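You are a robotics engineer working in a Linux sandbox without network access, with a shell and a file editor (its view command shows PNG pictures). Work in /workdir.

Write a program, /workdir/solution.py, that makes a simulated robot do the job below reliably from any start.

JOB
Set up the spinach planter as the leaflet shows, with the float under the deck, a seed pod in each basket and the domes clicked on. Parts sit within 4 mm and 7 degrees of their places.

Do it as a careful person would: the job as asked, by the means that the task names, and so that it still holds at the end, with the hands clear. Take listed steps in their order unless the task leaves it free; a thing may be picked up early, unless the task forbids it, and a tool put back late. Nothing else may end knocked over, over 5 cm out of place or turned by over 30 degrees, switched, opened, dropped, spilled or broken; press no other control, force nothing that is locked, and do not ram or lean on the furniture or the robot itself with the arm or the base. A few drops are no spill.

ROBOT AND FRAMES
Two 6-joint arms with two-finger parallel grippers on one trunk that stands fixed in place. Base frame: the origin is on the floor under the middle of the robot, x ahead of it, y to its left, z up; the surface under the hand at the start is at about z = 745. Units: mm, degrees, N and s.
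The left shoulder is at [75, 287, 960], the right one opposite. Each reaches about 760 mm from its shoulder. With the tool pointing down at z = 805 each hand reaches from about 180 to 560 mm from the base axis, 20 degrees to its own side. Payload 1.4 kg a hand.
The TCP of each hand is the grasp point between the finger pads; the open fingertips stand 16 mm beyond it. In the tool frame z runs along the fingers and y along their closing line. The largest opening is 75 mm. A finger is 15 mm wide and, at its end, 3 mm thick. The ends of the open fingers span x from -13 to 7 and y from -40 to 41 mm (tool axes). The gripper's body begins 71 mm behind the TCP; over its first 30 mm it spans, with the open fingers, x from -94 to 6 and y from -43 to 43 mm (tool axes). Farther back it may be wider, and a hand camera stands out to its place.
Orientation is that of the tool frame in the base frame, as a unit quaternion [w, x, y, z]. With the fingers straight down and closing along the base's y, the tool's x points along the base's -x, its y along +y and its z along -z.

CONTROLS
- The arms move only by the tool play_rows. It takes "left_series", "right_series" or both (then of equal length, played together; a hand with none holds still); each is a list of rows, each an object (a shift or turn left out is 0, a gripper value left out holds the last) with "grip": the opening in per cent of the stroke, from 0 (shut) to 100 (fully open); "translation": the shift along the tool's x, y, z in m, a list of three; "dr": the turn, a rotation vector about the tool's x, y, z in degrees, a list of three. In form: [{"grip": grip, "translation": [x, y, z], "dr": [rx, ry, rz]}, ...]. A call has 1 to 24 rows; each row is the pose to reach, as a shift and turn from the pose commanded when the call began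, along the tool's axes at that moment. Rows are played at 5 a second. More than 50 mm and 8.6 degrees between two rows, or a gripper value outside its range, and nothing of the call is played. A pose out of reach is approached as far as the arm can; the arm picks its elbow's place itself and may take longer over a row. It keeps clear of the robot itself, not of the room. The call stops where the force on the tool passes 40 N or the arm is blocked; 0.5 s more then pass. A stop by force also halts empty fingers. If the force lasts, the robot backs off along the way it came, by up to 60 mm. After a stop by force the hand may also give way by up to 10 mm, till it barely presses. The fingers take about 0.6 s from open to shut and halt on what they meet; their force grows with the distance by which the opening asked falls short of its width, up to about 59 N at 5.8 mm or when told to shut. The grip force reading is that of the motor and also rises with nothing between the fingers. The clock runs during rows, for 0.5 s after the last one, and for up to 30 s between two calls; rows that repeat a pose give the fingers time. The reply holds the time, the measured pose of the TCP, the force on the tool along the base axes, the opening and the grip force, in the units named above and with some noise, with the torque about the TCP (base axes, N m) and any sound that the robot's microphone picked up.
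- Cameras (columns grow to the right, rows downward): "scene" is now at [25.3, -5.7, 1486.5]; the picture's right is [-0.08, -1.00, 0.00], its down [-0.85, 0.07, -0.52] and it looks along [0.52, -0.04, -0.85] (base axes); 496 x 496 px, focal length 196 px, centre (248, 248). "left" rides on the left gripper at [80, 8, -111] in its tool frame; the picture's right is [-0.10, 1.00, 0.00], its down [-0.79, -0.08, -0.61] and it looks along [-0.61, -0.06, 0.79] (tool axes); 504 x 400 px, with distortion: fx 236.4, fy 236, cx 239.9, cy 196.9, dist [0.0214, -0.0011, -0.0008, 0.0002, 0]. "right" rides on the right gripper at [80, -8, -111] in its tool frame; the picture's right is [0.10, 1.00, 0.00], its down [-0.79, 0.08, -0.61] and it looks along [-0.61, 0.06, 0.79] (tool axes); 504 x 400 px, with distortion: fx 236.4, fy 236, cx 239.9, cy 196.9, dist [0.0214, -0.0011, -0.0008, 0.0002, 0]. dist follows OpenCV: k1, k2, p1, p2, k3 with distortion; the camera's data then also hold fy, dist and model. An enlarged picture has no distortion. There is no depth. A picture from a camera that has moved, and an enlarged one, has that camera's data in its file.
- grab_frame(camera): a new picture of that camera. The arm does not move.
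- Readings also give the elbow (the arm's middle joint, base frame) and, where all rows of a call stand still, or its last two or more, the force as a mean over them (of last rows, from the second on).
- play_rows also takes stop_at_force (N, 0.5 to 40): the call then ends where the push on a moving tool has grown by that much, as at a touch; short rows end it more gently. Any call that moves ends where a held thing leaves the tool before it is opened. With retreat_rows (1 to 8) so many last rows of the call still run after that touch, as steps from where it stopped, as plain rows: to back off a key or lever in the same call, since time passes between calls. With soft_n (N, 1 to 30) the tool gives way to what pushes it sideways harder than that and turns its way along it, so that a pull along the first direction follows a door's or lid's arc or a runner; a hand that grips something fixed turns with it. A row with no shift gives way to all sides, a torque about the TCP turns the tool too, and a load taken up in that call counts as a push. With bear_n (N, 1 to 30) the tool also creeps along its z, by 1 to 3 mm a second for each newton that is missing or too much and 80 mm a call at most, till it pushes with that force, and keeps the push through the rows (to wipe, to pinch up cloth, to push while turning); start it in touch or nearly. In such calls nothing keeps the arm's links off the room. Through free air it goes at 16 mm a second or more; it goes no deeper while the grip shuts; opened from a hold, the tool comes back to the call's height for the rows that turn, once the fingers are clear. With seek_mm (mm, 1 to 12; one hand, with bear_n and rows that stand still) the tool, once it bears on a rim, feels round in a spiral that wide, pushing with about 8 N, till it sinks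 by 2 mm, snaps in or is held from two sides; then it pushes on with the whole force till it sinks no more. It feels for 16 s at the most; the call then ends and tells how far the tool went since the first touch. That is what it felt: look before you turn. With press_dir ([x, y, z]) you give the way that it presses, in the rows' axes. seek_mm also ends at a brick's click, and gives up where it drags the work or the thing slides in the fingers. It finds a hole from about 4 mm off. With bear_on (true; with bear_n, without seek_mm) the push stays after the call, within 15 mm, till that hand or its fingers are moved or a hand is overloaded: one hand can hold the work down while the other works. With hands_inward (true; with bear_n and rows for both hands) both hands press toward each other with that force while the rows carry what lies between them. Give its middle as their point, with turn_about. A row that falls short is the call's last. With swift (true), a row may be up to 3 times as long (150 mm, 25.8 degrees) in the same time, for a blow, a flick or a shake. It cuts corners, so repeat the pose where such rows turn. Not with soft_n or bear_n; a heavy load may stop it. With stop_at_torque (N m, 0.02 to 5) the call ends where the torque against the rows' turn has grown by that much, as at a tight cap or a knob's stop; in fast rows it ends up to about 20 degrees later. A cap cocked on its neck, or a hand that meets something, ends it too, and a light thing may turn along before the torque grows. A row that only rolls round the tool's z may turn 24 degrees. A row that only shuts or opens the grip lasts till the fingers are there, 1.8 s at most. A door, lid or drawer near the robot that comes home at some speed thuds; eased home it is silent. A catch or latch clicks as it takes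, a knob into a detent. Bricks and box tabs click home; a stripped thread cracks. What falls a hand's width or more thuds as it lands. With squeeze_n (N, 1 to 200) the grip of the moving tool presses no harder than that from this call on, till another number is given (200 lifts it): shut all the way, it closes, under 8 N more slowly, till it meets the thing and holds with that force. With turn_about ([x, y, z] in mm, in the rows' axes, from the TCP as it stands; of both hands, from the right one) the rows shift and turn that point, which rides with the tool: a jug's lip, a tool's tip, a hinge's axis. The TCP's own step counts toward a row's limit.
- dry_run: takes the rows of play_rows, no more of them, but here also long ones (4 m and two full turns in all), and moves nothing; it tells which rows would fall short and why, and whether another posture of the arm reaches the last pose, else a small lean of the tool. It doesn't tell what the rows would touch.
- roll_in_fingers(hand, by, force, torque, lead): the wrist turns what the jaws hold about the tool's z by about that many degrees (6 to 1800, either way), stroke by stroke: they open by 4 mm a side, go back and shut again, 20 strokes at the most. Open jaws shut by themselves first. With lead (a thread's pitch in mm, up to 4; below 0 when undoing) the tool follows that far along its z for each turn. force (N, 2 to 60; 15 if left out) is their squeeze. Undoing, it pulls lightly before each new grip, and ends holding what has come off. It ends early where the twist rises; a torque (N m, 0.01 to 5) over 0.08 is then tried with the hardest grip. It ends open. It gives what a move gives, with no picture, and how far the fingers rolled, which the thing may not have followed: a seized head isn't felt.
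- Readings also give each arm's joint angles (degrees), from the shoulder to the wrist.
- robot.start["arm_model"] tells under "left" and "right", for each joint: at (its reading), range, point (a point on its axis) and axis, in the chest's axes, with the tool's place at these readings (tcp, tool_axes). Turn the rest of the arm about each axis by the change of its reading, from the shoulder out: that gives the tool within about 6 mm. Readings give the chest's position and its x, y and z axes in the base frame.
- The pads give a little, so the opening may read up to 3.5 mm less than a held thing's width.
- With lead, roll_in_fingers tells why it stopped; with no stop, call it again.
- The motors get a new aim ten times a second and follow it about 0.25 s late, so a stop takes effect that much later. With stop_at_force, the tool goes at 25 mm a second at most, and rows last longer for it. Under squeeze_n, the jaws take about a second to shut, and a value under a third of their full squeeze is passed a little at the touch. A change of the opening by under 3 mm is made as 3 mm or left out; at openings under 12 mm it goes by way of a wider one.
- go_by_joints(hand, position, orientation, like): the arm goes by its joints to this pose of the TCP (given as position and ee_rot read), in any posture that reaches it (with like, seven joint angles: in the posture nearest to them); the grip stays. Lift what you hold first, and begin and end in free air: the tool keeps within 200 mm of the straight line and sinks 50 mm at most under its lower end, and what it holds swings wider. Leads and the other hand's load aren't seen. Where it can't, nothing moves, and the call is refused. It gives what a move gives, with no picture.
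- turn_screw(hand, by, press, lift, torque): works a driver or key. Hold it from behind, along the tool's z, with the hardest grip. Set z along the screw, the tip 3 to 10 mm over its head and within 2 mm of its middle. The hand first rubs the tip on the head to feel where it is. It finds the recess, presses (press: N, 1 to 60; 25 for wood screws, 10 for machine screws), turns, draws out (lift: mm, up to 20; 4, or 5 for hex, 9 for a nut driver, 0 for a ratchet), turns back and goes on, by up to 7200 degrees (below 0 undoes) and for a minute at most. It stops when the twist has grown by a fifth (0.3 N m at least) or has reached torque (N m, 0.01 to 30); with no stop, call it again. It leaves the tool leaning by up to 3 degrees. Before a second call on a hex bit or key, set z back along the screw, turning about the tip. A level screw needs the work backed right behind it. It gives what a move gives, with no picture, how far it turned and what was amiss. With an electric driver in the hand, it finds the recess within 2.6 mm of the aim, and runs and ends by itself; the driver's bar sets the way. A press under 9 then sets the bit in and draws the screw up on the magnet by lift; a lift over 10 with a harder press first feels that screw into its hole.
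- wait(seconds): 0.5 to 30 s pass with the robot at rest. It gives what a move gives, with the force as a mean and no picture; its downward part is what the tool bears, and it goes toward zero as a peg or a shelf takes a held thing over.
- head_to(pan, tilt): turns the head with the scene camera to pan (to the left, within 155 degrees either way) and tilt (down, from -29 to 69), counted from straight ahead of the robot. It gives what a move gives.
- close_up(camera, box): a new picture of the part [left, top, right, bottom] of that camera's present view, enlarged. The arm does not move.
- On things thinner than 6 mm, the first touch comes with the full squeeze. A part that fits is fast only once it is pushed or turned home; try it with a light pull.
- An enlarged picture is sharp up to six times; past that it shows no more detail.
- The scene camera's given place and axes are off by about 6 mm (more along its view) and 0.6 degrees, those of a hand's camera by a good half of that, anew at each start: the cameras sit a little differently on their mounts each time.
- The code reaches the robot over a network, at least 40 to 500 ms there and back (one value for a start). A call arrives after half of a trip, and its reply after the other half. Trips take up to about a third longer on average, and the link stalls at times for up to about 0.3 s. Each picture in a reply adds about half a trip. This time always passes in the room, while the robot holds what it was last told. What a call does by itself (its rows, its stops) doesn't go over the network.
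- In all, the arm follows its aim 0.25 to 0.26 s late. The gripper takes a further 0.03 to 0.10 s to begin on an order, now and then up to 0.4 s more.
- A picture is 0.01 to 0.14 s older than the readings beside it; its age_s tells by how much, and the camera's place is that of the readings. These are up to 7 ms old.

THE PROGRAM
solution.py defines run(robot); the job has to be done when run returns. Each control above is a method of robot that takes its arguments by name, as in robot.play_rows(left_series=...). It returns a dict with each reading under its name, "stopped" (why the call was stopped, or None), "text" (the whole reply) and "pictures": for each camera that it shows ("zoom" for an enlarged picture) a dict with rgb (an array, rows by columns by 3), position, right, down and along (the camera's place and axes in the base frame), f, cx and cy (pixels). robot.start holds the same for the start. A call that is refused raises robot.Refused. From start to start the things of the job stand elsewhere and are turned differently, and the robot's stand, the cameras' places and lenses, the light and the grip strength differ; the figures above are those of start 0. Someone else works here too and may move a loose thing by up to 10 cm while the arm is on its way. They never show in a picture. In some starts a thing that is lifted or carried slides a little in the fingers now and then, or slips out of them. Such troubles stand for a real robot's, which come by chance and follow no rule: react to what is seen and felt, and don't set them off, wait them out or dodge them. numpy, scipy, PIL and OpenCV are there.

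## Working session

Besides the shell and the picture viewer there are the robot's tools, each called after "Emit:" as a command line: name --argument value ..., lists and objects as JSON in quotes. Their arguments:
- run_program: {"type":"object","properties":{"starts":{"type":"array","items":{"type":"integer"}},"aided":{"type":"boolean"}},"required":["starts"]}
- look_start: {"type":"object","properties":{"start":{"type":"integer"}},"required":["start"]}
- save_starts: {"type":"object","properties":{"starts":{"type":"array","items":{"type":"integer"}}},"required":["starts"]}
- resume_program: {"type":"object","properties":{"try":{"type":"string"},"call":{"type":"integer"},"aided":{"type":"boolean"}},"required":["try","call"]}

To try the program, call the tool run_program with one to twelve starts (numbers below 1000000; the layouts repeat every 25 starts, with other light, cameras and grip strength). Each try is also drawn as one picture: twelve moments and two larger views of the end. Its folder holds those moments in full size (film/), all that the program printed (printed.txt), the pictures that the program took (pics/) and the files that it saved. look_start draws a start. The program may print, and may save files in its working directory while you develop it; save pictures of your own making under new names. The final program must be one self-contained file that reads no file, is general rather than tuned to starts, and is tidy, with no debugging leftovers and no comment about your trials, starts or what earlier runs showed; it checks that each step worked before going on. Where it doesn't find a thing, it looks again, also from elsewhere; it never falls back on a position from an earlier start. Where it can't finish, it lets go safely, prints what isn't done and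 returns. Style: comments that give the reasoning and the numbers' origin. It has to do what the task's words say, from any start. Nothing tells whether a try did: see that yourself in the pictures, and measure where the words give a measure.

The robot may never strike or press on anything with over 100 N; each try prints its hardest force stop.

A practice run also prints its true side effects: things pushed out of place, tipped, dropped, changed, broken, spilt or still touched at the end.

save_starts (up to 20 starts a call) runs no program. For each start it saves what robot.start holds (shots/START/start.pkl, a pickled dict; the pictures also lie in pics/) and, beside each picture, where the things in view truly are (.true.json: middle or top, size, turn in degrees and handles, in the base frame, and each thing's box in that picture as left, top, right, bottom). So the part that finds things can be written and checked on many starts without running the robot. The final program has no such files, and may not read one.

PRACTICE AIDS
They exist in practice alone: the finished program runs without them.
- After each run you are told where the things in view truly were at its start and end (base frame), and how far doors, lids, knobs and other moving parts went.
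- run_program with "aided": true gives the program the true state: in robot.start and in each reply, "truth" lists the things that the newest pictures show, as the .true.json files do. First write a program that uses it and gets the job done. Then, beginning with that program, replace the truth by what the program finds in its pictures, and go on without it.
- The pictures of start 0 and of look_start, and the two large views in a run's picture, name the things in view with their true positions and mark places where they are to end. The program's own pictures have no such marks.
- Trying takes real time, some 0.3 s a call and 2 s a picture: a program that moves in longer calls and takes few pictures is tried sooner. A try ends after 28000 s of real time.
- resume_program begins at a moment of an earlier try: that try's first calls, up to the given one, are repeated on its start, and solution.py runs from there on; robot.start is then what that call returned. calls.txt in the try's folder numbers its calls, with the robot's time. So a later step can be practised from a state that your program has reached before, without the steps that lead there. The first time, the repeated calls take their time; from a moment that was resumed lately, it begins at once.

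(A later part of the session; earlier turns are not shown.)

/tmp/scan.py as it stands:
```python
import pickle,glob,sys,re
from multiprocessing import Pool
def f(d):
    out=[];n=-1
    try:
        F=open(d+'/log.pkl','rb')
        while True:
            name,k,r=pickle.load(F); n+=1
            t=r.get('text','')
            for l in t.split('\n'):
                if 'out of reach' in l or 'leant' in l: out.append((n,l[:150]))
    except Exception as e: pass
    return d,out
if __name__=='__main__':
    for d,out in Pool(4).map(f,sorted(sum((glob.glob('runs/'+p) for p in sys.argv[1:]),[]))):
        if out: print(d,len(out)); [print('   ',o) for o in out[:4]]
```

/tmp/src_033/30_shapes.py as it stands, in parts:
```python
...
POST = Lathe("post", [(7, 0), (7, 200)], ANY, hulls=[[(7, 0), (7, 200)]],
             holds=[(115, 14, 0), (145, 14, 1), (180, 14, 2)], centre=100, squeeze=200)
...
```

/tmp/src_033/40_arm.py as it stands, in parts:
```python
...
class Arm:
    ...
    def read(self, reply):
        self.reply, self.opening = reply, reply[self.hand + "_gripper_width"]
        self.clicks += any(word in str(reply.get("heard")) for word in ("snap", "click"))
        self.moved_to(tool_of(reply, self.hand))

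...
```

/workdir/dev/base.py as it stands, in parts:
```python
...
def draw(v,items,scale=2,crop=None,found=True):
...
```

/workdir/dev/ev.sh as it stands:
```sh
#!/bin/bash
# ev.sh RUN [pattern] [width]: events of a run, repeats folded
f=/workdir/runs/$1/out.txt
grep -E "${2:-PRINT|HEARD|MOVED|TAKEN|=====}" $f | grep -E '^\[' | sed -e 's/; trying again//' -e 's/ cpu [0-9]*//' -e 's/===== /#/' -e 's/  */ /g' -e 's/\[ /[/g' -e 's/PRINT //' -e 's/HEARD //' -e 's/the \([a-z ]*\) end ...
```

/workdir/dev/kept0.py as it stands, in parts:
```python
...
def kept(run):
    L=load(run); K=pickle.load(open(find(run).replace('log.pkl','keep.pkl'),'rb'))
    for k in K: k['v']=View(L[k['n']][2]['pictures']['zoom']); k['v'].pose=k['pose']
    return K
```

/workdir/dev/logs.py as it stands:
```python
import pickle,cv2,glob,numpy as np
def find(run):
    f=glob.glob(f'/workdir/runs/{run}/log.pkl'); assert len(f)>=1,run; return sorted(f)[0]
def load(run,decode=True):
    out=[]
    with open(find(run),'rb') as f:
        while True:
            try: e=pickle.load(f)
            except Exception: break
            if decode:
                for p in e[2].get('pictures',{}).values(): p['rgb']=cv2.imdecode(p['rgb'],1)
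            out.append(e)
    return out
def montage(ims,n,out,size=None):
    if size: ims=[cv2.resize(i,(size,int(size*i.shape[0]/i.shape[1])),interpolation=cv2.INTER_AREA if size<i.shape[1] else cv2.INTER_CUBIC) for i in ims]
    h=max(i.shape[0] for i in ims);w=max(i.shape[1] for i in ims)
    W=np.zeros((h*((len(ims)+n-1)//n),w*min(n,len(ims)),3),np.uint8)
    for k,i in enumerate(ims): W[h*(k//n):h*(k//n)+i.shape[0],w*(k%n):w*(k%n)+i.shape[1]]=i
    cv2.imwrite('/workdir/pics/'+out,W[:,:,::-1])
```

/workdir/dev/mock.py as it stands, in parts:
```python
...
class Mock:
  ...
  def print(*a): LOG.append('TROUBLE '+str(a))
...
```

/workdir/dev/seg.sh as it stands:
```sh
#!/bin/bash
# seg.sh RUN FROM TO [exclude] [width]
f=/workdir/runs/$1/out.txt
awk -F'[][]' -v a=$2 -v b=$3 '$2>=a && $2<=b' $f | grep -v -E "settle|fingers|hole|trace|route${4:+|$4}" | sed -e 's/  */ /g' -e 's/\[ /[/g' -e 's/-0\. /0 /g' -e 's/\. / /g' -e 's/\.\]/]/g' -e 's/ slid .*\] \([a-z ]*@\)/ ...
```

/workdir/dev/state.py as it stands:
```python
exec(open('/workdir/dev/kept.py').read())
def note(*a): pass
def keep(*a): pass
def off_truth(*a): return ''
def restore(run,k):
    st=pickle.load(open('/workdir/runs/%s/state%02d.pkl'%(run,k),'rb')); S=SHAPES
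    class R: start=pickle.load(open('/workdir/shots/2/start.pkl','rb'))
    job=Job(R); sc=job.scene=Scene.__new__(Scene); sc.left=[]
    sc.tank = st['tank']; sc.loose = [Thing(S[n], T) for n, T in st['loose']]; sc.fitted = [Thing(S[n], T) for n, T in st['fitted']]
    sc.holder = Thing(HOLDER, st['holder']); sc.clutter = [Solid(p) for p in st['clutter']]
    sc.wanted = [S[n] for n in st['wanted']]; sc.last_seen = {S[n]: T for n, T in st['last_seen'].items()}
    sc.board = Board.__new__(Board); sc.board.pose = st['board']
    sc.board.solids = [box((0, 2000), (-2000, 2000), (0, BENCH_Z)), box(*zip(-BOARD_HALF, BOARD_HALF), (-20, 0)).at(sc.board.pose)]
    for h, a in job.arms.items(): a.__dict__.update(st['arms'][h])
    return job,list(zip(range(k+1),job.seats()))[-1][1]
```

Emit:
run_program --starts '[66,26,28,39,42,43,52,55,57,58,59,60]' --aided true

```text
start 66: the program ran to its end; ended at 989 s after 650 calls; force stops 0; side effects: none; picture: runs/033_start66/film.png
truly, at the start (base frame, mm): water float middle [462.0, -288.0, 804.0], turned 110.0 degrees; planter deck middle [416.0, -30.0, 775.0], turned -90.0 degrees; net basket middle [309.0, 247.0, 784.0], turned 173.0 degrees; spinach seed pod middle [456.0, 342.0, 788.0], turned -28.0 degrees; net basket middle [338.0, 348.0, 784.0], turned 132.0 degrees; spinach seed pod middle [398.0, 226.0, 788.0], turned -97.0 degrees; net basket middle [225.0, 214.0, 772.0], turned 105.0 degrees; spinach seed pod middle [492.0, 248.0, 788.0], turned 165.0 degrees; net basket middle [593.0, 305.0, 763.0], turned -52.0 degrees; spinach seed pod middle [521.0, 372.0, 776.0], turned 58.0 degrees; lamp post middle [516.0, -278.0, 857.0], turned -90.0 degrees; lamp post middle [516.0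, -352.0, 857.0], turned -90.0 degrees; grow light bar middle [511.0, -30.0, 776.0], turned -90.0 degrees; grow dome middle [495.0, -433.0, 762.0], turned -3.0 degrees; grow dome middle [294.0, -318.0, 774.0], turned -70.0 degrees; grow dome middle [377.0, -367.0, 774.0], turned -139.0 degrees
truly, at the end (base frame, mm): water float middle [316.0, -144.0, 808.0], turned -175.0 degrees; planter deck middle [317.0, -29.0, 827.0], turned -90.0 degrees; net basket middle [316.0, -35.0, 822.0], turned 142.0 degrees; spinach seed pod middle [316.0, -90.0, 830.0], turned -40.0 degrees; net basket middle [316.0, -91.0, 822.0], turned 103.0 degrees; spinach seed pod middle [317.0, 79.0, 830.0], turned -128.0 degrees; net basket middle [316.0, 22.0, 822.0], turned 74.0 degrees; spinach seed pod middle [315.0, 22.0, 830.0], turned 117.0 degrees; net basket middle [317.0, 79.0, 822.0], turned -30.0 degrees; spinach seed pod middle [315.0, -35.0, 830.0], turned -4.0 degrees; lamp post middle [316.0, -194.0, 877.0], turned -49.0 degrees; lamp post middle [316.0, 134.0, 877.0], turned -30.0 degrees; grow light bar middle [317.0, -29.0, 972.0], turned -90.0 degrees; grow dome middle [316.0, -91.0, 861.0], turned 25.0 degrees; grow dome middle [316.0, -35.0, 861.0], turned -25.0 degrees; grow dome middle [316.0, 22.0, 861.0], turned -111.0 degrees
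right arm: the part slipped out of the fingers; trying again
The planter is set up.

start 26: the program ran to its end; ended at 1018 s after 643 calls; force stops 0; side effects: none; picture: runs/033_start26/film.png
truly, at the start (base frame, mm): water float middle [424.0, -336.0, 792.0], turned 156.0 degrees; planter deck middle [466.0, 70.0, 775.0], turned -90.0 degrees; net basket middle [529.0, 491.0, 763.0], turned -179.0 degrees; spinach seed pod middle [284.0, 402.0, 776.0], turned -180.0 degrees; net basket middle [358.0, 413.0, 784.0], turned -20.0 degrees; spinach seed pod middle [538.0, 388.0, 788.0], turned -124.0 degrees; net basket middle [410.0, 329.0, 784.0], turned -102.0 degrees; net basket middle [454.0, 477.0, 762.0], turned -42.0 degrees; spinach seed pod middle [608.0, 425.0, 788.0], turned 85.0 degrees; lamp post middle [566.0, -178.0, 857.0], turned -90.0 degrees; lamp post middle [566.0, -252.0, 857.0], turned -90.0 degrees; grow light bar middle [561.0, 70.0, 776.0], turned -90.0 degrees; grow dome middle [574.0, -332.0, 768.0], turned 127.0 degrees; grow dome middle [317.0, -331.0, 768.0], turned 14.0 degrees; grow dome middle [387.0, -262.0, 774.0], turned 177.0 degrees; grow dome middle [494.0, -303.0, 774.0], turned -137.0 degrees
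truly, at the end (base frame, mm): water float middle [366.0, -46.0, 808.0], turned 170.0 degrees; planter deck middle [366.0, 70.0, 827.0], turned -90.0 degrees; net basket middle [366.0, 178.0, 822.0], turned 24.0 degrees; spinach seed pod middle [367.0, 9.0, 830.0], turned 136.0 degrees; net basket middle [366.0, 9.0, 822.0], turned -65.0 degrees; spinach seed pod middle [366.0, 122.0, 830.0], turned -170.0 degrees; net basket middle [366.0, 65.0, 822.0], turned -135.0 degrees; spinach seed pod middle [367.0, 66.0, 830.0], turned 130.0 degrees; net basket middle [366.0, 122.0, 822.0], turned 120.0 degrees; spinach seed pod middle [366.0, 179.0, 830.0], turned -47.0 degrees; lamp post middle [366.0, -94.0, 877.0], turned -58.0 degrees; lamp post middle [366.0, 234.0, 877.0], turned -59.0 degrees; grow light bar middle [366.0, 70.0, 972.0], turned -90.0 degrees; grow dome middle [366.0, 9.0, 861.0], turned -169.0 degrees; grow dome middle [366.0, 178.0, 861.0], turned 176.0 degrees; grow dome middle [366.0, 65.0, 861.0], turned -176.0 degrees
The planter is set up.

start 28: the program ran to its end; ended at 1002 s after 669 calls; force stops 0; side effects: none; picture: runs/033_start28/film.png
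truly, at the start (base frame, mm): water float middle [413.0, -335.0, 792.0], turned 29.0 degrees; planter deck middle [516.0, 70.0, 775.0], turned -90.0 degrees; net basket middle [432.0, 389.0, 784.0], turned 165.0 degrees; spinach seed pod middle [331.0, 359.0, 776.0], turned -87.0 degrees; net basket middle [558.0, 479.0, 772.0], turned -66.0 degrees; net basket middle [645.0, 301.0, 784.0], turned -177.0 degrees; spinach seed pod middle [374.0, 367.0, 788.0], turned 67.0 degrees; net basket middle [374.0, 468.0, 772.0], turned -124.0 degrees; spinach seed pod middle [571.0, 300.0, 788.0], turned -170.0 degrees; lamp post middle [616.0, -178.0, 857.0], turned -90.0 degrees; lamp post middle [616.0, -252.0, 857.0], turned -90.0 degrees; grow light bar middle [611.0, 70.0, 776.0], turned -90.0 degrees; grow dome middle [543.0, -203.0, 774.0], turned 116.0 degrees; grow dome middle [427.0, -260.0, 774.0], turned -36.0 degrees; grow dome middle [471.0, -175.0, 774.0], turned -90.0 degrees; grow dome middle [579.0, -381.0, 762.0], turned 13.0 degrees
truly, at the end (base frame, mm): water float middle [417.0, -44.0, 808.0], turned 44.0 degrees; planter deck middle [416.0, 71.0, 827.0], turned -90.0 degrees; net basket middle [416.0, 67.0, 822.0], turned 121.0 degrees; spinach seed pod middle [416.0, 67.0, 830.0], turned -101.0 degrees; net basket middle [415.0, 123.0, 822.0], turned -137.0 degrees; spinach seed pod middle [415.0, 123.0, 830.0], turned -125.0 degrees; net basket middle [417.0, 179.0, 822.0], turned 109.0 degrees; spinach seed pod middle [417.0, 10.0, 830.0], turned 84.0 degrees; net basket middle [417.0, 10.0, 822.0], turned -153.0 degrees; spinach seed pod middle [416.0, 178.0, 830.0], turned -169.0 degrees; lamp post middle [416.0, -94.0, 877.0], turned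 -60.0 degrees; lamp post middle [416.0, 234.0, 877.0], turned -77.0 degrees; grow light bar middle [415.0, 69.0, 972.0], turned -90.0 degrees; grow dome middle [416.0, 67.0, 861.0], turned -153.0 degrees; grow dome middle [417.0, 179.0, 861.0], turned -39.0 degrees; grow dome middle [415.0, 123.0, 861.0], turned -120.0 degrees
The planter is set up.

start 39: the program ran to its end; ended at 1127 s after 702 calls; force stops 0; side effects: none; picture: runs/033_start39/film.png
truly, at the start (base frame, mm): water float middle [362.0, -224.0, 804.0], turned 98.0 degrees; planter deck middle [516.0, 20.0, 775.0], turned -90.0 degrees; net basket middle [653.0, 420.0, 772.0], turned -160.0 degrees; spinach seed pod middle [380.0, 265.0, 788.0], turned 89.0 degrees; net basket middle [489.0, 343.0, 784.0], turned 93.0 degrees; spinach seed pod middle [570.0, 393.0, 788.0], turned 133.0 degrees; net basket middle [332.0, 400.0, 772.0], turned -123.0 degrees; spinach seed pod middle [523.0, 435.0, 776.0], turned 6.0 degrees; net basket middle [682.0, 281.0, 772.0], turned -57.0 degrees; spinach seed pod middle [536.0, 290.0, 788.0], turned -21.0 degrees; grow light bar middle [611.0, 20.0, 776.0], turned -90.0 degrees; grow dome middle [460.0, -351.0, 774.0], turned -161.0 degrees; grow dome middle [540.0, -302.0, 774.0], turned 52.0 degrees; grow dome middle [535.0, -393.0, 762.0], turned -160.0 degrees; planter tank middle [416.0, 20.0, 792.0], turned -90.0 degrees; oak board middle [506.0, 20.0, 771.0], turned -90.0 degrees
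truly, at the end (base frame, mm): water float middle [415.0, -95.0, 808.0], turned 114.0 degrees; planter deck middle [416.0, 20.0, 827.0], turned -90.0 degrees; net basket middle [416.0, 70.0, 822.0], turned 92.0 degrees; spinach seed pod middle [415.0, -41.0, 830.0], turned 87.0 degrees; net basket middle [415.0, 15.0, 822.0], turned 77.0 degrees; spinach seed pod middle [416.0, 127.0, 830.0], turned 58.0 degrees; net basket middle [416.0, -41.0, 822.0], turned -154.0 degrees; spinach seed pod middle [415.0, 14.0, 830.0], turned -24.0 degrees; net basket middle [416.0, 128.0, 822.0], turned -27.0 degrees; spinach seed pod middle [417.0, 71.0, 830.0], turned -67.0 degrees; lamp post middle [416.0, -144.0, 877.0], turned -59.0 degrees; lamp post middle [416.0, 184.0, 877.0], turned -45.0 degrees; grow light bar middle [416.0, 19.0, 972.0], turned -90.0 degrees; grow dome middle [416.0, 128.0, 861.0], turned -165.0 degrees; grow dome middle [416.0, -41.0, 861.0], turned 132.0 degrees; grow dome middle [415.0, 15.0, 861.0], turned -92.0 degrees
no place for the hands to pass the basket; trying again
the basket is no longer under the hand; trying again
the dome is not seen where the fingers should have it; trying again
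The planter is set up.

start 42: the program ran to its end; ended at 1929 s after 1287 calls; force stops 0; side effects: sp post1 on the floor; picture: runs/033_start42/film.png
truly, at the start (base frame, mm): water float middle [539.0, -551.0, 792.0], turned 33.0 degrees; planter deck middle [466.0, -130.0, 775.0], turned -90.0 degrees; net basket middle [468.0, 286.0, 772.0], turned -63.0 degrees; spinach seed pod middle [509.0, 92.0, 788.0], turned 46.0 degrees; net basket middle [306.0, 214.0, 784.0], turned 41.0 degrees; spinach seed pod middle [529.0, 278.0, 776.0], turned -43.0 degrees; net basket middle [611.0, 248.0, 784.0], turned 75.0 degrees; spinach seed pod middle [337.0, 107.0, 788.0], turned -104.0 degrees; net basket middle [389.0, 249.0, 784.0], turned -179.0 degrees; spinach seed pod middle [541.0, 205.0, 788.0], turned -157.0 degrees; lamp post middle [566.0, -378.0, 857.0], turned -90.0 degrees; lamp post middle [566.0, -452.0, 857.0], turned -90.0 degrees; grow light bar middle [561.0, -130.0, 776.0], turned -90.0 degrees; grow dome middle [484.0, -433.0, 774.0], turned 175.0 degrees; grow dome middle [303.0, -525.0, 768.0], turned -156.0 degrees; grow dome middle [378.0, -412.0, 774.0], turned 75.0 degrees
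truly, at the end (base frame, mm): water float middle [365.0, -245.0, 808.0], turned 122.0 degrees; planter deck middle [366.0, -130.0, 827.0], turned -90.0 degrees; net basket middle [367.0, -135.0, 822.0], turned -91.0 degrees; spinach seed pod middle [365.0, -22.0, 830.0], turned 16.0 degrees; net basket middle [367.0, -192.0, 822.0], turned 26.0 degrees; spinach seed pod middle [366.0, -135.0, 830.0], turned -87.0 degrees; net basket middle [365.0, -22.0, 822.0], turned 30.0 degrees; spinach seed pod middle [367.0, -192.0, 830.0], turned 166.0 degrees; net basket middle [365.0, -78.0, 822.0], turned 44.0 degrees; spinach seed pod middle [365.0, -79.0, 830.0], turned 172.0 degrees; lamp post middle [412.0, 635.0, 7.0], turned -92.0 degrees; lamp post middle [366.0, 34.0, 877.0], turned 0.0 degrees; grow light bar middle [561.0, -130.0, 776.0], turned -90.0 degrees; grow dome middle [367.0, -135.0, 861.0], turned -173.0 degrees; grow dome middle [367.0, -192.0, 861.0], turned -94.0 degrees; grow dome middle [365.0, -78.0, 861.0], turned 104.0 degrees
sight; trying again
no post is in sight; trying again
no post is in sight; trying again
no post is in sight; trying again
no post is in sight; trying again
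no post is in sight; trying again
no post is in sight; trying again
no post is in sight; trying again
no post is in sight; trying again
no post is in sight; trying again
no post is in sight; trying again
no post is in sight; trying again
no post is in sight; trying again
no post is in sight; trying again
no post is in sight; trying again
no post is in sight; trying again
Giving up: a post is still not in its place.
Not done: post, light bar

start 43: the program ran to its end; ended at 948 s after 627 calls; force stops 0; side effects: none; picture: runs/033_start43/film.png
truly, at the start (base frame, mm): water float middle [397.0, -392.0, 792.0], turned -154.0 degrees; planter deck middle [466.0, 20.0, 775.0], turned -90.0 degrees; net basket middle [407.0, 265.0, 784.0], turned 34.0 degrees; spinach seed pod middle [638.0, 344.0, 776.0], turned -63.0 degrees; net basket middle [310.0, 398.0, 784.0], turned 30.0 degrees; spinach seed pod middle [561.0, 295.0, 788.0], turned -63.0 degrees; net basket middle [390.0, 435.0, 772.0], turned -44.0 degrees; spinach seed pod middle [418.0, 349.0, 788.0], turned 130.0 degrees; net basket middle [535.0, 431.0, 762.0], turned -52.0 degrees; spinach seed pod middle [508.0, 327.0, 788.0], turned -70.0 degrees; lamp post middle [566.0, -228.0, 857.0], turned -90.0 degrees; lamp post middle [566.0, -302.0, 857.0], turned -90.0 degrees; grow light bar middle [561.0, 20.0, 776.0], turned -90.0 degrees; grow dome middle [341.0, -225.0, 774.0], turned -90.0 degrees; grow dome middle [520.0, -372.0, 770.0], turned -166.0 degrees; grow dome middle [306.0, -300.0, 774.0], turned 30.0 degrees
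truly, at the end (base frame, mm): water float middle [366.0, -95.0, 808.0], turned -140.0 degrees; planter deck middle [366.0, 20.0, 827.0], turned -90.0 degrees; net basket middle [365.0, 71.0, 822.0], turned 0.0 degrees; spinach seed pod middle [364.0, 128.0, 830.0], turned -123.0 degrees; net basket middle [365.0, 15.0, 822.0], turned 15.0 degrees; spinach seed pod middle [365.0, 71.0, 830.0], turned -154.0 degrees; net basket middle [365.0, -41.0, 822.0], turned -74.0 degrees; spinach seed pod middle [365.0, -41.0, 830.0], turned 115.0 degrees; net basket middle [365.0, 128.0, 822.0], turned 120.0 degrees; spinach seed pod middle [366.0, 15.0, 830.0], turned -115.0 degrees; lamp post middle [366.0, -144.0, 877.0], turned -45.0 degrees; lamp post middle [366.0, 184.0, 877.0], turned -30.0 degrees; grow light bar middle [367.0, 20.0, 972.0], turned -90.0 degrees; grow dome middle [365.0, 15.0, 861.0], turned 45.0 degrees; grow dome middle [365.0, -41.0, 861.0], turned -119.0 degrees; grow dome middle [365.0, 128.0, 861.0], turned 43.0 degrees
The planter is set up.

start 52: the program ran to its end; ended at 1338 s after 727 calls; force stops 0; side effects: none; picture: runs/033_start52/film.png
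truly, at the start (base frame, mm): water float middle [457.0, -468.0, 804.0], turned -14.0 degrees; planter deck middle [416.0, -130.0, 775.0], turned -90.0 degrees; net basket middle [247.0, 93.0, 784.0], turned -89.0 degrees; spinach seed pod middle [430.0, 139.0, 788.0], turned 127.0 degrees; net basket middle [294.0, 227.0, 784.0], turned -113.0 degrees; spinach seed pod middle [282.0, 287.0, 776.0], turned 10.0 degrees; net basket middle [227.0, 196.0, 772.0], turned -169.0 degrees; spinach seed pod middle [602.0, 148.0, 757.0], turned -117.0 degrees; net basket middle [307.0, 139.0, 784.0], turned 174.0 degrees; spinach seed pod middle [489.0, 232.0, 788.0], turned 51.0 degrees; lamp post middle [516.0, -378.0, 857.0], turned -90.0 degrees; lamp post middle [516.0, -452.0, 857.0], turned -90.0 degrees; grow light bar middle [505.0, -74.0, 776.0], turned -90.0 degrees; grow dome middle [291.0, -375.0, 774.0], turned -90.0 degrees; grow dome middle [391.0, -465.0, 774.0], turned 25.0 degrees; grow dome middle [506.0, -536.0, 762.0], turned 77.0 degrees
truly, at the end (base frame, mm): water float middle [316.0, -246.0, 808.0], turned 75.0 degrees; planter deck middle [316.0, -129.0, 827.0], turned -90.0 degrees; net basket middle [315.0, -190.0, 822.0], turned -105.0 degrees; spinach seed pod middle [315.0, -189.0, 830.0], turned 71.0 degrees; net basket middle [316.0, -78.0, 822.0], turned -133.0 degrees; spinach seed pod middle [315.0, -134.0, 830.0], turned -3.0 degrees; net basket middle [315.0, -22.0, 822.0], turned 178.0 degrees; spinach seed pod middle [315.0, -22.0, 830.0], turned 142.0 degrees; net basket middle [315.0, -134.0, 822.0], turned 172.0 degrees; spinach seed pod middle [316.0, -77.0, 830.0], turned 58.0 degrees; lamp post middle [316.0, -294.0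, 877.0], turned -59.0 degrees; lamp post middle [316.0, 34.0, 877.0], turned -13.0 degrees; grow light bar middle [316.0, -130.0, 972.0], turned -90.0 degrees; grow dome middle [316.0, -78.0, 861.0], turned -61.0 degrees; grow dome middle [315.0, -190.0, 861.0], turned -71.0 degrees; grow dome middle [315.0, -22.0, 861.0], turned -155.0 degrees
the dome is not seen where the fingers should have it; trying again
the dome is not seen where the fingers should have it; trying again
the dome sits askew in the fingers; trying again
The planter is set up.

start 55: the program ran to its end; ended at 1325 s after 773 calls; force stops 0; side effects: none; picture: runs/033_start55/film.png
truly, at the start (base frame, mm): water float middle [624.0, -485.0, 792.0], turned -115.0 degrees; planter deck middle [516.0, -80.0, 775.0], turned -90.0 degrees; net basket middle [329.0, 145.0, 772.0], turned -122.0 degrees; spinach seed pod middle [649.0, 224.0, 788.0], turned 169.0 degrees; net basket middle [353.0, 319.0, 772.0], turned 137.0 degrees; spinach seed pod middle [474.0, 335.0, 757.0], turned -171.0 degrees; net basket middle [565.0, 377.0, 773.0], turned 4.0 degrees; spinach seed pod middle [456.0, 148.0, 788.0], turned 93.0 degrees; net basket middle [477.0, 204.0, 784.0], turned -53.0 degrees; spinach seed pod middle [370.0, 256.0, 788.0], turned -88.0 degrees; lamp post middle [616.0, -328.0, 857.0], turned -90.0 degrees; lamp post middle [616.0, -402.0, 857.0], turned -90.0 degrees; grow light bar middle [611.0, -80.0, 776.0], turned -90.0 degrees; grow dome middle [387.0, -484.0, 768.0], turned -176.0 degrees; grow dome middle [561.0, -497.0, 762.0], turned 27.0 degrees; grow dome middle [425.0, -361.0, 774.0], turned 156.0 degrees
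truly, at the end (base frame, mm): water float middle [415.0, -195.0, 808.0], turned -25.0 degrees; planter deck middle [416.0, -79.0, 827.0], turned -90.0 degrees; net basket middle [417.0, -141.0, 822.0], turned -136.0 degrees; spinach seed pod middle [414.0, -85.0, 830.0], turned 110.0 degrees; net basket middle [415.0, -85.0, 822.0], turned 109.0 degrees; spinach seed pod middle [417.0, -27.0, 830.0], turned 156.0 degrees; net basket middle [416.0, 29.0, 822.0], turned -80.0 degrees; spinach seed pod middle [417.0, 29.0, 830.0], turned 72.0 degrees; net basket middle [416.0, -27.0, 822.0], turned -72.0 degrees; spinach seed pod middle [417.0, -142.0, 830.0], turned -49.0 degrees; lamp post middle [416.0, -244.0, 877.0], turned -59.0 degrees; lamp post middle [416.0, 84.0, 877.0], turned -16.0 degrees; grow light bar middle [417.0, -79.0, 972.0], turned -90.0 degrees; grow dome middle [416.0, 29.0, 861.0], turned -20.0 degrees; grow dome middle [417.0, -141.0, 861.0], turned 22.0 degrees; grow dome middle [415.0, -85.0, 861.0], turned 158.0 degrees
left arm: the part slipped out of the fingers; trying again
the fingers met something on their way to the dome; trying again
the post ended 16 mm above and 8 mm beside its place; trying again
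The planter is set up.

start 57: the program ran to its end; ended at 1185 s after 728 calls; force stops 0; side effects: none; picture: runs/033_start57/film.png
truly, at the start (base frame, mm): water float middle [362.0, -261.0, 804.0], turned 83.0 degrees; planter deck middle [516.0, 70.0, 775.0], turned -90.0 degrees; net basket middle [359.0, 486.0, 772.0], turned -99.0 degrees; spinach seed pod middle [531.0, 329.0, 788.0], turned -138.0 degrees; net basket middle [348.0, 383.0, 784.0], turned -90.0 degrees; spinach seed pod middle [515.0, 387.0, 788.0], turned -99.0 degrees; net basket middle [674.0, 461.0, 772.0], turned 19.0 degrees; spinach seed pod middle [658.0, 393.0, 788.0], turned -13.0 degrees; net basket middle [459.0, 408.0, 784.0], turned -106.0 degrees; spinach seed pod middle [548.0, 442.0, 788.0], turned -147.0 degrees; lamp post middle [616.0, -178.0, 857.0], turned -90.0 degrees; lamp post middle [616.0, -252.0, 857.0], turned -90.0 degrees; grow light bar middle [611.0, 70.0, 776.0], turned -90.0 degrees; grow dome middle [432.0, -382.0, 762.0], turned -83.0 degrees; grow dome middle [348.0, -330.0, 768.0], turned -77.0 degrees; grow dome middle [480.0, -224.0, 774.0], turned 166.0 degrees
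truly, at the end (base frame, mm): water float middle [416.0, -46.0, 808.0], turned 66.0 degrees; planter deck middle [416.0, 71.0, 827.0], turned -90.0 degrees; net basket middle [416.0, 10.0, 822.0], turned -121.0 degrees; spinach seed pod middle [416.0, 11.0, 830.0], turned 178.0 degrees; net basket middle [416.0, 66.0, 822.0], turned -120.0 degrees; spinach seed pod middle [416.0, 67.0, 830.0], turned -164.0 degrees; net basket middle [416.0, 178.0, 822.0], turned -42.0 degrees; spinach seed pod middle [415.0, 178.0, 830.0], turned -73.0 degrees; net basket middle [416.0, 121.0, 822.0], turned -151.0 degrees; spinach seed pod middle [416.0, 121.0, 830.0], turned -173.0 degrees; lamp post middle [416.0, -94.0, 877.0], turned -45.0 degrees; lamp post middle [416.0, 234.0, 877.0], turned -86.0 degrees; grow light bar middle [415.0, 70.0, 972.0], turned -90.0 degrees; grow dome middle [416.0, 10.0, 861.0], turned 37.0 degrees; grow dome middle [416.0, 121.0, 861.0], turned 115.0 degrees; grow dome middle [416.0, 66.0, 861.0], turned 180.0 degrees
the dome sits askew in the fingers; trying again
the post sits askew in the fingers; trying again
the post ended 11 mm above and 2 mm beside its place; trying again
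The planter is set up.

start 58: the program ran to its end; ended at 1051 s after 627 calls; force stops 0; side effects: none; picture: runs/033_start58/film.png
truly, at the start (base frame, mm): planter deck middle [516.0, -30.0, 775.0], turned -90.0 degrees; net basket middle [559.0, 293.0, 784.0], turned -162.0 degrees; spinach seed pod middle [558.0, 389.0, 757.0], turned -179.0 degrees; net basket middle [325.0, 218.0, 772.0], turned -89.0 degrees; spinach seed pod middle [410.0, 370.0, 776.0], turned 99.0 degrees; net basket middle [680.0, 235.0, 772.0], turned -158.0 degrees; spinach seed pod middle [461.0, 228.0, 788.0], turned -142.0 degrees; net basket middle [650.0, 368.0, 772.0], turned -149.0 degrees; spinach seed pod middle [329.0, 312.0, 776.0], turned 38.0 degrees; lamp post middle [616.0, -352.0, 857.0], turned -90.0 degrees; grow light bar middle [611.0, -30.0, 776.0], turned -90.0 degrees; grow dome middle [346.0, -423.0, 768.0], turned 11.0 degrees; grow dome middle [541.0, -391.0, 774.0], turned 107.0 degrees; grow dome middle [402.0, -349.0, 774.0], turned 128.0 degrees; grow dome middle [471.0, -355.0, 774.0], turned -90.0 degrees; planter tank middle [416.0, -30.0, 792.0], turned -90.0 degrees
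truly, at the end (base frame, mm): water float middle [416.0, -146.0, 808.0], turned 73.0 degrees; planter deck middle [417.0, -29.0, 827.0], turned -90.0 degrees; net basket middle [416.0, -90.0, 822.0], turned -150.0 degrees; spinach seed pod middle [418.0, 79.0, 830.0], turned 129.0 degrees; net basket middle [418.0, -33.0, 822.0], turned -106.0 degrees; spinach seed pod middle [415.0, -91.0, 830.0], turned -142.0 degrees; net basket middle [417.0, 79.0, 822.0], turned 140.0 degrees; spinach seed pod middle [417.0, 20.0, 830.0], turned -113.0 degrees; net basket middle [417.0, 21.0, 822.0], turned 91.0 degrees; spinach seed pod middle [418.0, -33.0, 830.0], turned 25.0 degrees; lamp post middle [416.0, -194.0, 877.0], turned -90.0 degrees; lamp post middle [416.0, 134.0, 877.0], turned -30.0 degrees; grow light bar middle [416.0, -30.0, 972.0], turned -90.0 degrees; grow dome middle [417.0, 79.0, 861.0], turned 179.0 degrees; grow dome middle [418.0, -33.0, 861.0], turned 108.0 degrees; grow dome middle [417.0, 21.0, 861.0], turned -143.0 degrees
The planter is set up.

start 59: the program ran to its end; ended at 1331 s after 872 calls; force stops 0; side effects: none; picture: runs/033_start59/film.png
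truly, at the start (base frame, mm): water float middle [464.0, -547.0, 756.0], turned -111.0 degrees; planter deck middle [516.0, -80.0, 775.0], turned -90.0 degrees; net basket middle [367.0, 172.0, 784.0], turned 117.0 degrees; spinach seed pod middle [399.0, 321.0, 776.0], turned -34.0 degrees; net basket middle [530.0, 258.0, 784.0], turned -39.0 degrees; spinach seed pod middle [469.0, 233.0, 788.0], turned -34.0 degrees; net basket middle [467.0, 165.0, 784.0], turned -56.0 degrees; spinach seed pod middle [618.0, 222.0, 788.0], turned -95.0 degrees; net basket middle [526.0, 335.0, 772.0], turned 33.0 degrees; spinach seed pod middle [640.0, 287.0, 788.0], turned -165.0 degrees; lamp post middle [616.0, -328.0, 857.0], turned -90.0 degrees; lamp post middle [616.0, -402.0, 857.0], turned -90.0 degrees; grow light bar middle [611.0, -80.0, 776.0], turned -90.0 degrees; grow dome middle [541.0, -368.0, 774.0], turned -163.0 degrees; grow dome middle [364.0, -363.0, 774.0], turned 113.0 degrees; grow dome middle [459.0, -357.0, 774.0], turned -2.0 degrees
truly, at the end (base frame, mm): water float middle [416.0, -195.0, 808.0], turned -54.0 degrees; planter deck middle [416.0, -80.0, 827.0], turned -90.0 degrees; net basket middle [417.0, -140.0, 822.0], turned 165.0 degrees; spinach seed pod middle [417.0, -139.0, 830.0], turned -49.0 degrees; net basket middle [416.0, -28.0, 822.0], turned -53.0 degrees; spinach seed pod middle [414.0, -83.0, 830.0], turned -94.0 degrees; net basket middle [417.0, 26.0, 822.0], turned -75.0 degrees; spinach seed pod middle [416.0, -28.0, 830.0], turned -155.0 degrees; net basket middle [415.0, -84.0, 822.0], turned 16.0 degrees; spinach seed pod middle [417.0, 27.0, 830.0], turned 102.0 degrees; lamp post middle [416.0, -245.0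, 877.0], turned -60.0 degrees; lamp post middle [416.0, 83.0, 877.0], turned -30.0 degrees; grow light bar middle [416.0, -80.0, 972.0], turned -90.0 degrees; grow dome middle [417.0, -140.0, 861.0], turned -133.0 degrees; grow dome middle [417.0, 26.0, 861.0], turned 83.0 degrees; grow dome middle [416.0, -28.0, 861.0], turned 30.0 degrees
the float ended 12 mm above and 8 mm beside its place; trying again
the float ended 14 mm above and 10 mm beside its place; trying again
the basket is no longer under the hand; trying again
The planter is set up.

start 60: the program ran to its end; ended at 1380 s after 986 calls; force stops 0; side effects: none; picture: runs/033_start60/film.png
truly, at the start (base frame, mm): water float middle [499.0, -298.0, 804.0], turned 15.0 degrees; planter deck middle [466.0, 20.0, 775.0], turned -90.0 degrees; net basket middle [422.0, 281.0, 784.0], turned -169.0 degrees; spinach seed pod middle [614.0, 370.0, 788.0], turned -56.0 degrees; net basket middle [542.0, 431.0, 772.0], turned 109.0 degrees; spinach seed pod middle [578.0, 291.0, 788.0], turned -12.0 degrees; net basket middle [418.0, 364.0, 784.0], turned -5.0 degrees; spinach seed pod middle [636.0, 308.0, 776.0], turned 116.0 degrees; net basket middle [316.0, 335.0, 784.0], turned 138.0 degrees; spinach seed pod middle [487.0, 392.0, 788.0], turned 1.0 degrees; lamp post middle [566.0, -228.0, 857.0], turned -90.0 degrees; lamp post middle [566.0, -302.0, 857.0], turned -90.0 degrees; grow light bar middle [561.0, 20.0, 776.0], turned -90.0 degrees; grow dome middle [517.0, -385.0, 762.0], turned 38.0 degrees; grow dome middle [385.0, -387.0, 762.0], turned 177.0 degrees; grow dome middle [410.0, -260.0, 774.0], turned 75.0 degrees
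truly, at the end (base frame, mm): water float middle [366.0, -96.0, 808.0], turned 60.0 degrees; planter deck middle [366.0, 19.0, 827.0], turned -90.0 degrees; net basket middle [367.0, 71.0, 822.0], turned 162.0 degrees; spinach seed pod middle [367.0, 70.0, 830.0], turned -55.0 degrees; net basket middle [366.0, 126.0, 822.0], turned 37.0 degrees; spinach seed pod middle [366.0, 14.0, 830.0], turned -73.0 degrees; net basket middle [365.0, 14.0, 822.0], turned -3.0 degrees; spinach seed pod middle [367.0, 126.0, 830.0], turned 57.0 degrees; net basket middle [367.0, -42.0, 822.0], turned 107.0 degrees; spinach seed pod middle [367.0, -43.0, 830.0], turned -22.0 degrees; lamp post middle [366.0, -144.0, 877.0], turned -60.0 degrees; lamp post middle [366.0, 184.0, 877.0], turned -29.0 degrees; grow light bar middle [366.0, 19.0, 972.0], turned -90.0 degrees; grow dome middle [367.0, 71.0, 861.0], turned 69.0 degrees; grow dome middle [366.0, 126.0, 861.0], turned -72.0 degrees; grow dome middle [365.0, 14.0, 861.0], turned 131.0 degrees
left arm: the part slipped out of the fingers; trying again
the dome does not come into line; trying again
the dome does not come into line; trying again
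the dome does not come into line; trying again
the dome is not seen where the fingers should have it; trying again
the post does not come into line; trying again
the post does not come into line; trying again
the post does not come into line; trying again
The planter is set up.
```

```bash
cd /workdir; dev/ev.sh 033_start42 "PRINT|MOVED|TAKEN|SLIDE post|HEARD .*thud|=====" 90 | cut -c1-1500; python3 /tmp/scan.py '033_*'
```

```text
[55] #0 float | [69] slid [-0.3 -1. 2. ] t0 | [189] #4 basket | [203] slid [3.5 5.1 8.4] t3 | [204] the basket sits askew | [221] the basket is not where it was seen | [549] #14 post | [564] slid [6.4 -11. 5.9] t1 | [578] post +2/7 | [602] post +1/6 | [622] thud, thud None | [663] #15 post | [687] no post is in sight | [1285] Giving up: a post is still not in its place. | [1285]  | 
```

```bash
cd /workdir; dev/seg.sh 033_start42 549 690 "survey|seated|again" 170 | head -70; grep -E "^\[(60[2-9]|6[12][0-9])\]" runs/033_start42/out.txt | grep -E "fingers|route" | cut -c1-200
```

```text
[549] basket 0.34 [0.2 -1 0 0.2 0.2 0 ] (([1.1, -62.3, 65 ]), 0, 26.0)
[549] ===== 14 post cpu 116
[553] plan right 3.3 [570.8 -377.1 857 ] tilt 0 q [4 51 65 58 29 -97] 34 hold [0 0 115] 30
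[556] edges post 0.62 0.59 30 [3 -0.9 -0.7 -0.1 -0.9 0 ] post@[572 -378 856] t1 ERR [1.6 -0.3 -0.7] t0
[556] cap 0.88 21 [0 -1.2 -0.1 0.1 0 0 ] post@[571 -379 857] t0 ERR [0.1 -0.9 -0.1] t0
[556] plan right 2.2 [570.8 -378.5 856.9] tilt 0 q [1 52 59 65 19 -100] 34 hold [0 0 115] 20
[558] close 0.58 0.28 26 1.8 [-0.5 -0.1 -0.6 0.1 0.4 0 ] post@[571 -379 856] t0 ERR [0.3 -1.1 -0.7] t0
[559] reach [-0.4 -0.3 1.3 -0.1 0 0.1]
[561] grip [-0.8 -0.3 1.4 -0.1 0 0.2] width 12.7 14
[564] held 0.71 0.33 15 2.5 [-0.7 0.9 0.5 0 0 0 ] post@[431 38 946] t1 ERR [-1 1.6 2 ] t1
[564] TAKEN as slid post@[438 25 950] t10 ERR [6.4 -11 5.9] t1
[565] place q [52 39 59 74 17 -109] (2.0000000000000426, 30)
[568] bearings 0.77 0.52 139 [0 -1.4 -2 0.1 0 -0.1] post@[371 36 931] t0 ERR [6.3 -13 4.2] t9
[575] lined [0.5 -0.4] 0.0
[576] lower [2.7 -0.1] [0.1, 2.2, 1.5] post@[373 38 921] t0 ERR [7.2 -13.4 2.9] t9
[577] lower [3.7 -0.8] [-0.3, 2.3, 0.9] post@[374 39 912] t1 ERR [6.6 -12.8 3.1] t9
[578] lower [6.5 1.8] [0.7, 1.1, 1.0] post@[375 40 881] t1 ERR [6.7 -12.3 2.8] t10
[581] held 0.39 0.01 20 2.4 [0 -0.2 0.1 0.1 0 0.2] post@[433 33 949] t0 ERR [7.5 -14.1 4.1] t9
[582] place q [56 34 72 61 24 -107] (2.0000000000000426, 30)
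[585] bearings 0.81 0.62 147 [0.4 -0.4 -1.2 0 0 -0.1] post@[371 35 930] t1 ERR [6.4 -12.7 2.7] t8
[592] lined [1.9 -2.3] 0.0
[599] lined [1.1 -0.9] 0.0
[600] lower [3.2 -0.6] [1.0, 1.5, 2.5] post@[373 39 920] t0 ERR [6.8 -12.8 2.4] t9
[601] lower [3.3 -1.4] [-1.7, -2.8, -1.1] post@[374 38 912] t1 ERR [7.6 -13.4 1.6] t9
[602] lower [6 0.9] [-0.3, 0.6, 1.0] post@[375 39 880] t1 ERR [6.4 -13.1 1.9] t10
[605] held 0.39 0.01 20 2.0 [0 -0.2 0.1 0.1 0 0.1] post@[434 33 948] t1 ERR [7.5 -15.2 3.1] t8
[606] place q [55 34 72 61 23 -107] (1.9999999999999716, 30)
[609] bearings 0.79 0.6 144 [0.1 -0.2 -0.5 0 0 0 ] post@[372 36 930] t1 ERR [6.8 -12.9 2.7] t8
[616] lined [1 -1.2] 0.0
[617] lower [2.4 -0.7] [-1.3, 0.7, 0.3] post@[375 38 920] t0 ERR [7.3 -13.7 1.3] t9
[618] lower [2.8 -0.5] [-1.1, 1.0, 1.3] post@[375 38 913] t0 ERR [7.1 -13.4 1.5] t9
[619] lower [5.4 0.9] [1.1, 0.4, 0.9] post@[376 39 880] t1 ERR [6.9 -13.3 0.9] t10
[622] HEARD thud, thud None
[630] HOLDER [-0.2 0 0 0 0 -0.2] [(96, 0.59), (97, 0.83), (63, 0.53)]
[630] plan right 4.1 [570.4 -451.1 857 ] tilt 0 q [-27 40 84 24 -40 -40] 34 hold [0 0 115] 50
[633] edges post 0.78 0.63 36 [0.3 0 -0.4 -0.1 0 0 ] post@[571 -451 857] t0 ERR [0.6 0.7 -0.4] t0
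[633] cap 0 0 [0 0 0 0 0 0] post@[570 -451 857] t0 ERR [0.2 0.5 0 ] t0
[633] plan right 3.4 [570.8 -450.9 856.6] tilt 0 q [-27 40 84 24 -40 -40] 34 hold [0 0 115] 50
[635] close 0.92 0.81 33 0.2 [0.2 0 0 0 0 0 ] post@[571 -451 857] t0 ERR [0.8 0.7 -0.4] t0
[636] reach [-1 2.2 -0.6 0.2 0.3 -0.1]
[638] grip [-1 2 -0.3 0.1 0.3 -0.1] width 12.9 14
[642] held 0.82 0.75 18 2.7 [1.4 0.3 0.1 -0.1 -0.3 0 ] post@[372 38 948] t1 ERR [-1.8 2.4 0.1] t1
[643] place q [33 37 64 76 -51 -81] (1.9999999999999716, 30)
[646] bearings 0 0 0 [0 0 0 0 0 0] post@[375 34 930] t1 ERR [-0.7 0.9 -0.1] t0
[653] lined [1.2 -1.2] 0.3
[654] lower [1.2 5.8] [4.7, 0.3, 3.6] post@[375 37 927] t0 ERR [-1.8 2.6 -0.2] t0
[655] wiggled [-2.2 1.4 -0.8 0.1 0.2 0.3] post@[372 38 920] t0 ERR [-0.7 3.1 0.3] t0
[656] lower [0.8 0.5] [-0.5, 1.3, 1.6] post@[374 36 914] t0 ERR [0.1 0.6 -0.5] t0
[657] lower [1 0.6] [0.5, 1.7, 1.7] post@[374 36 880] t0 ERR [0.1 0.7 -0.4] t0
[663] ===== 15 post cpu 123
[668] HOLDER [-0.6 -0.2 0 0 0 -0.4] [(75, 0.46), (76, 0.65), (69, 0.58)]
[603] route right 4 [([357.,  40., 961.]), ([416.,  38., 970.]), ([416.,  38., 970.])]
[606] route right 4 [([417.,  36., 968.]), ([358.,  38., 970.]), ([358.,  38., 970.])]
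[621] fingers (30,) 30.4 0.0
```

```bash
cd /workdir; cat > /tmp/t3.py <<'EOF'
exec(open('/workdir/dev/state.py').read())
K=[k for k in kept('033_start42',('held','over'),('post',)) if k['n']<622]
print([(k['n'],k['tag']) for k in K])
ims=[]
for k in [K[0],K[1],K[2],K[3]]:
    v=k['v']; im=draw(v,[(POST,k['T'])],1.0); ims.append(cv2.resize(im,(600,500)))
cv2.imwrite('/tmp/a.png',np.vstack([np.hstack(ims[:2]),np.hstack(ims[2:])])[...,::-1])
EOF
python3 /tmp/t3.py; grep -n "def draw" -A16 dev/base.py
```

```text
[(564, 'held'), (565, 'over'), (575, 'over'), (581, 'held'), (582, 'over'), (592, 'over'), (599, 'over'), (605, 'held'), (606, 'over'), (616, 'over')]
17:def draw(v,items,scale=2,crop=None,found=True):
18-    im=cv2.resize(v.rgb,None,fx=scale,fy=scale,interpolation=cv2.INTER_CUBIC)
19-    allp=[]
20-    for shape,T in items:
21-        t=Trace(v,shape,T)
22-        if len(t.points)==0: continue
23-        off,f=t.search(2)
24-        for p,o,k in zip(t.pixels,off,f):
25-            c=(0,255,255) if k and abs(o)<1 else (255,0,255)
26-            cv2.circle(im,tuple(np.round(((p+0.5)*scale-0.5)*8).astype(int).tolist()),8,c,-1,cv2.LINE_AA,3)
27-        allp.append(t.pixels)
28-    if crop and allp:
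29-        c=(np.vstack(allp).min(0)+np.vstack(allp).max(0))/2*scale
30-        im=cv2.getRectSubPix(im,(crop,crop),(float(round(c[0])),float(round(c[1]))))
31-    return im
```

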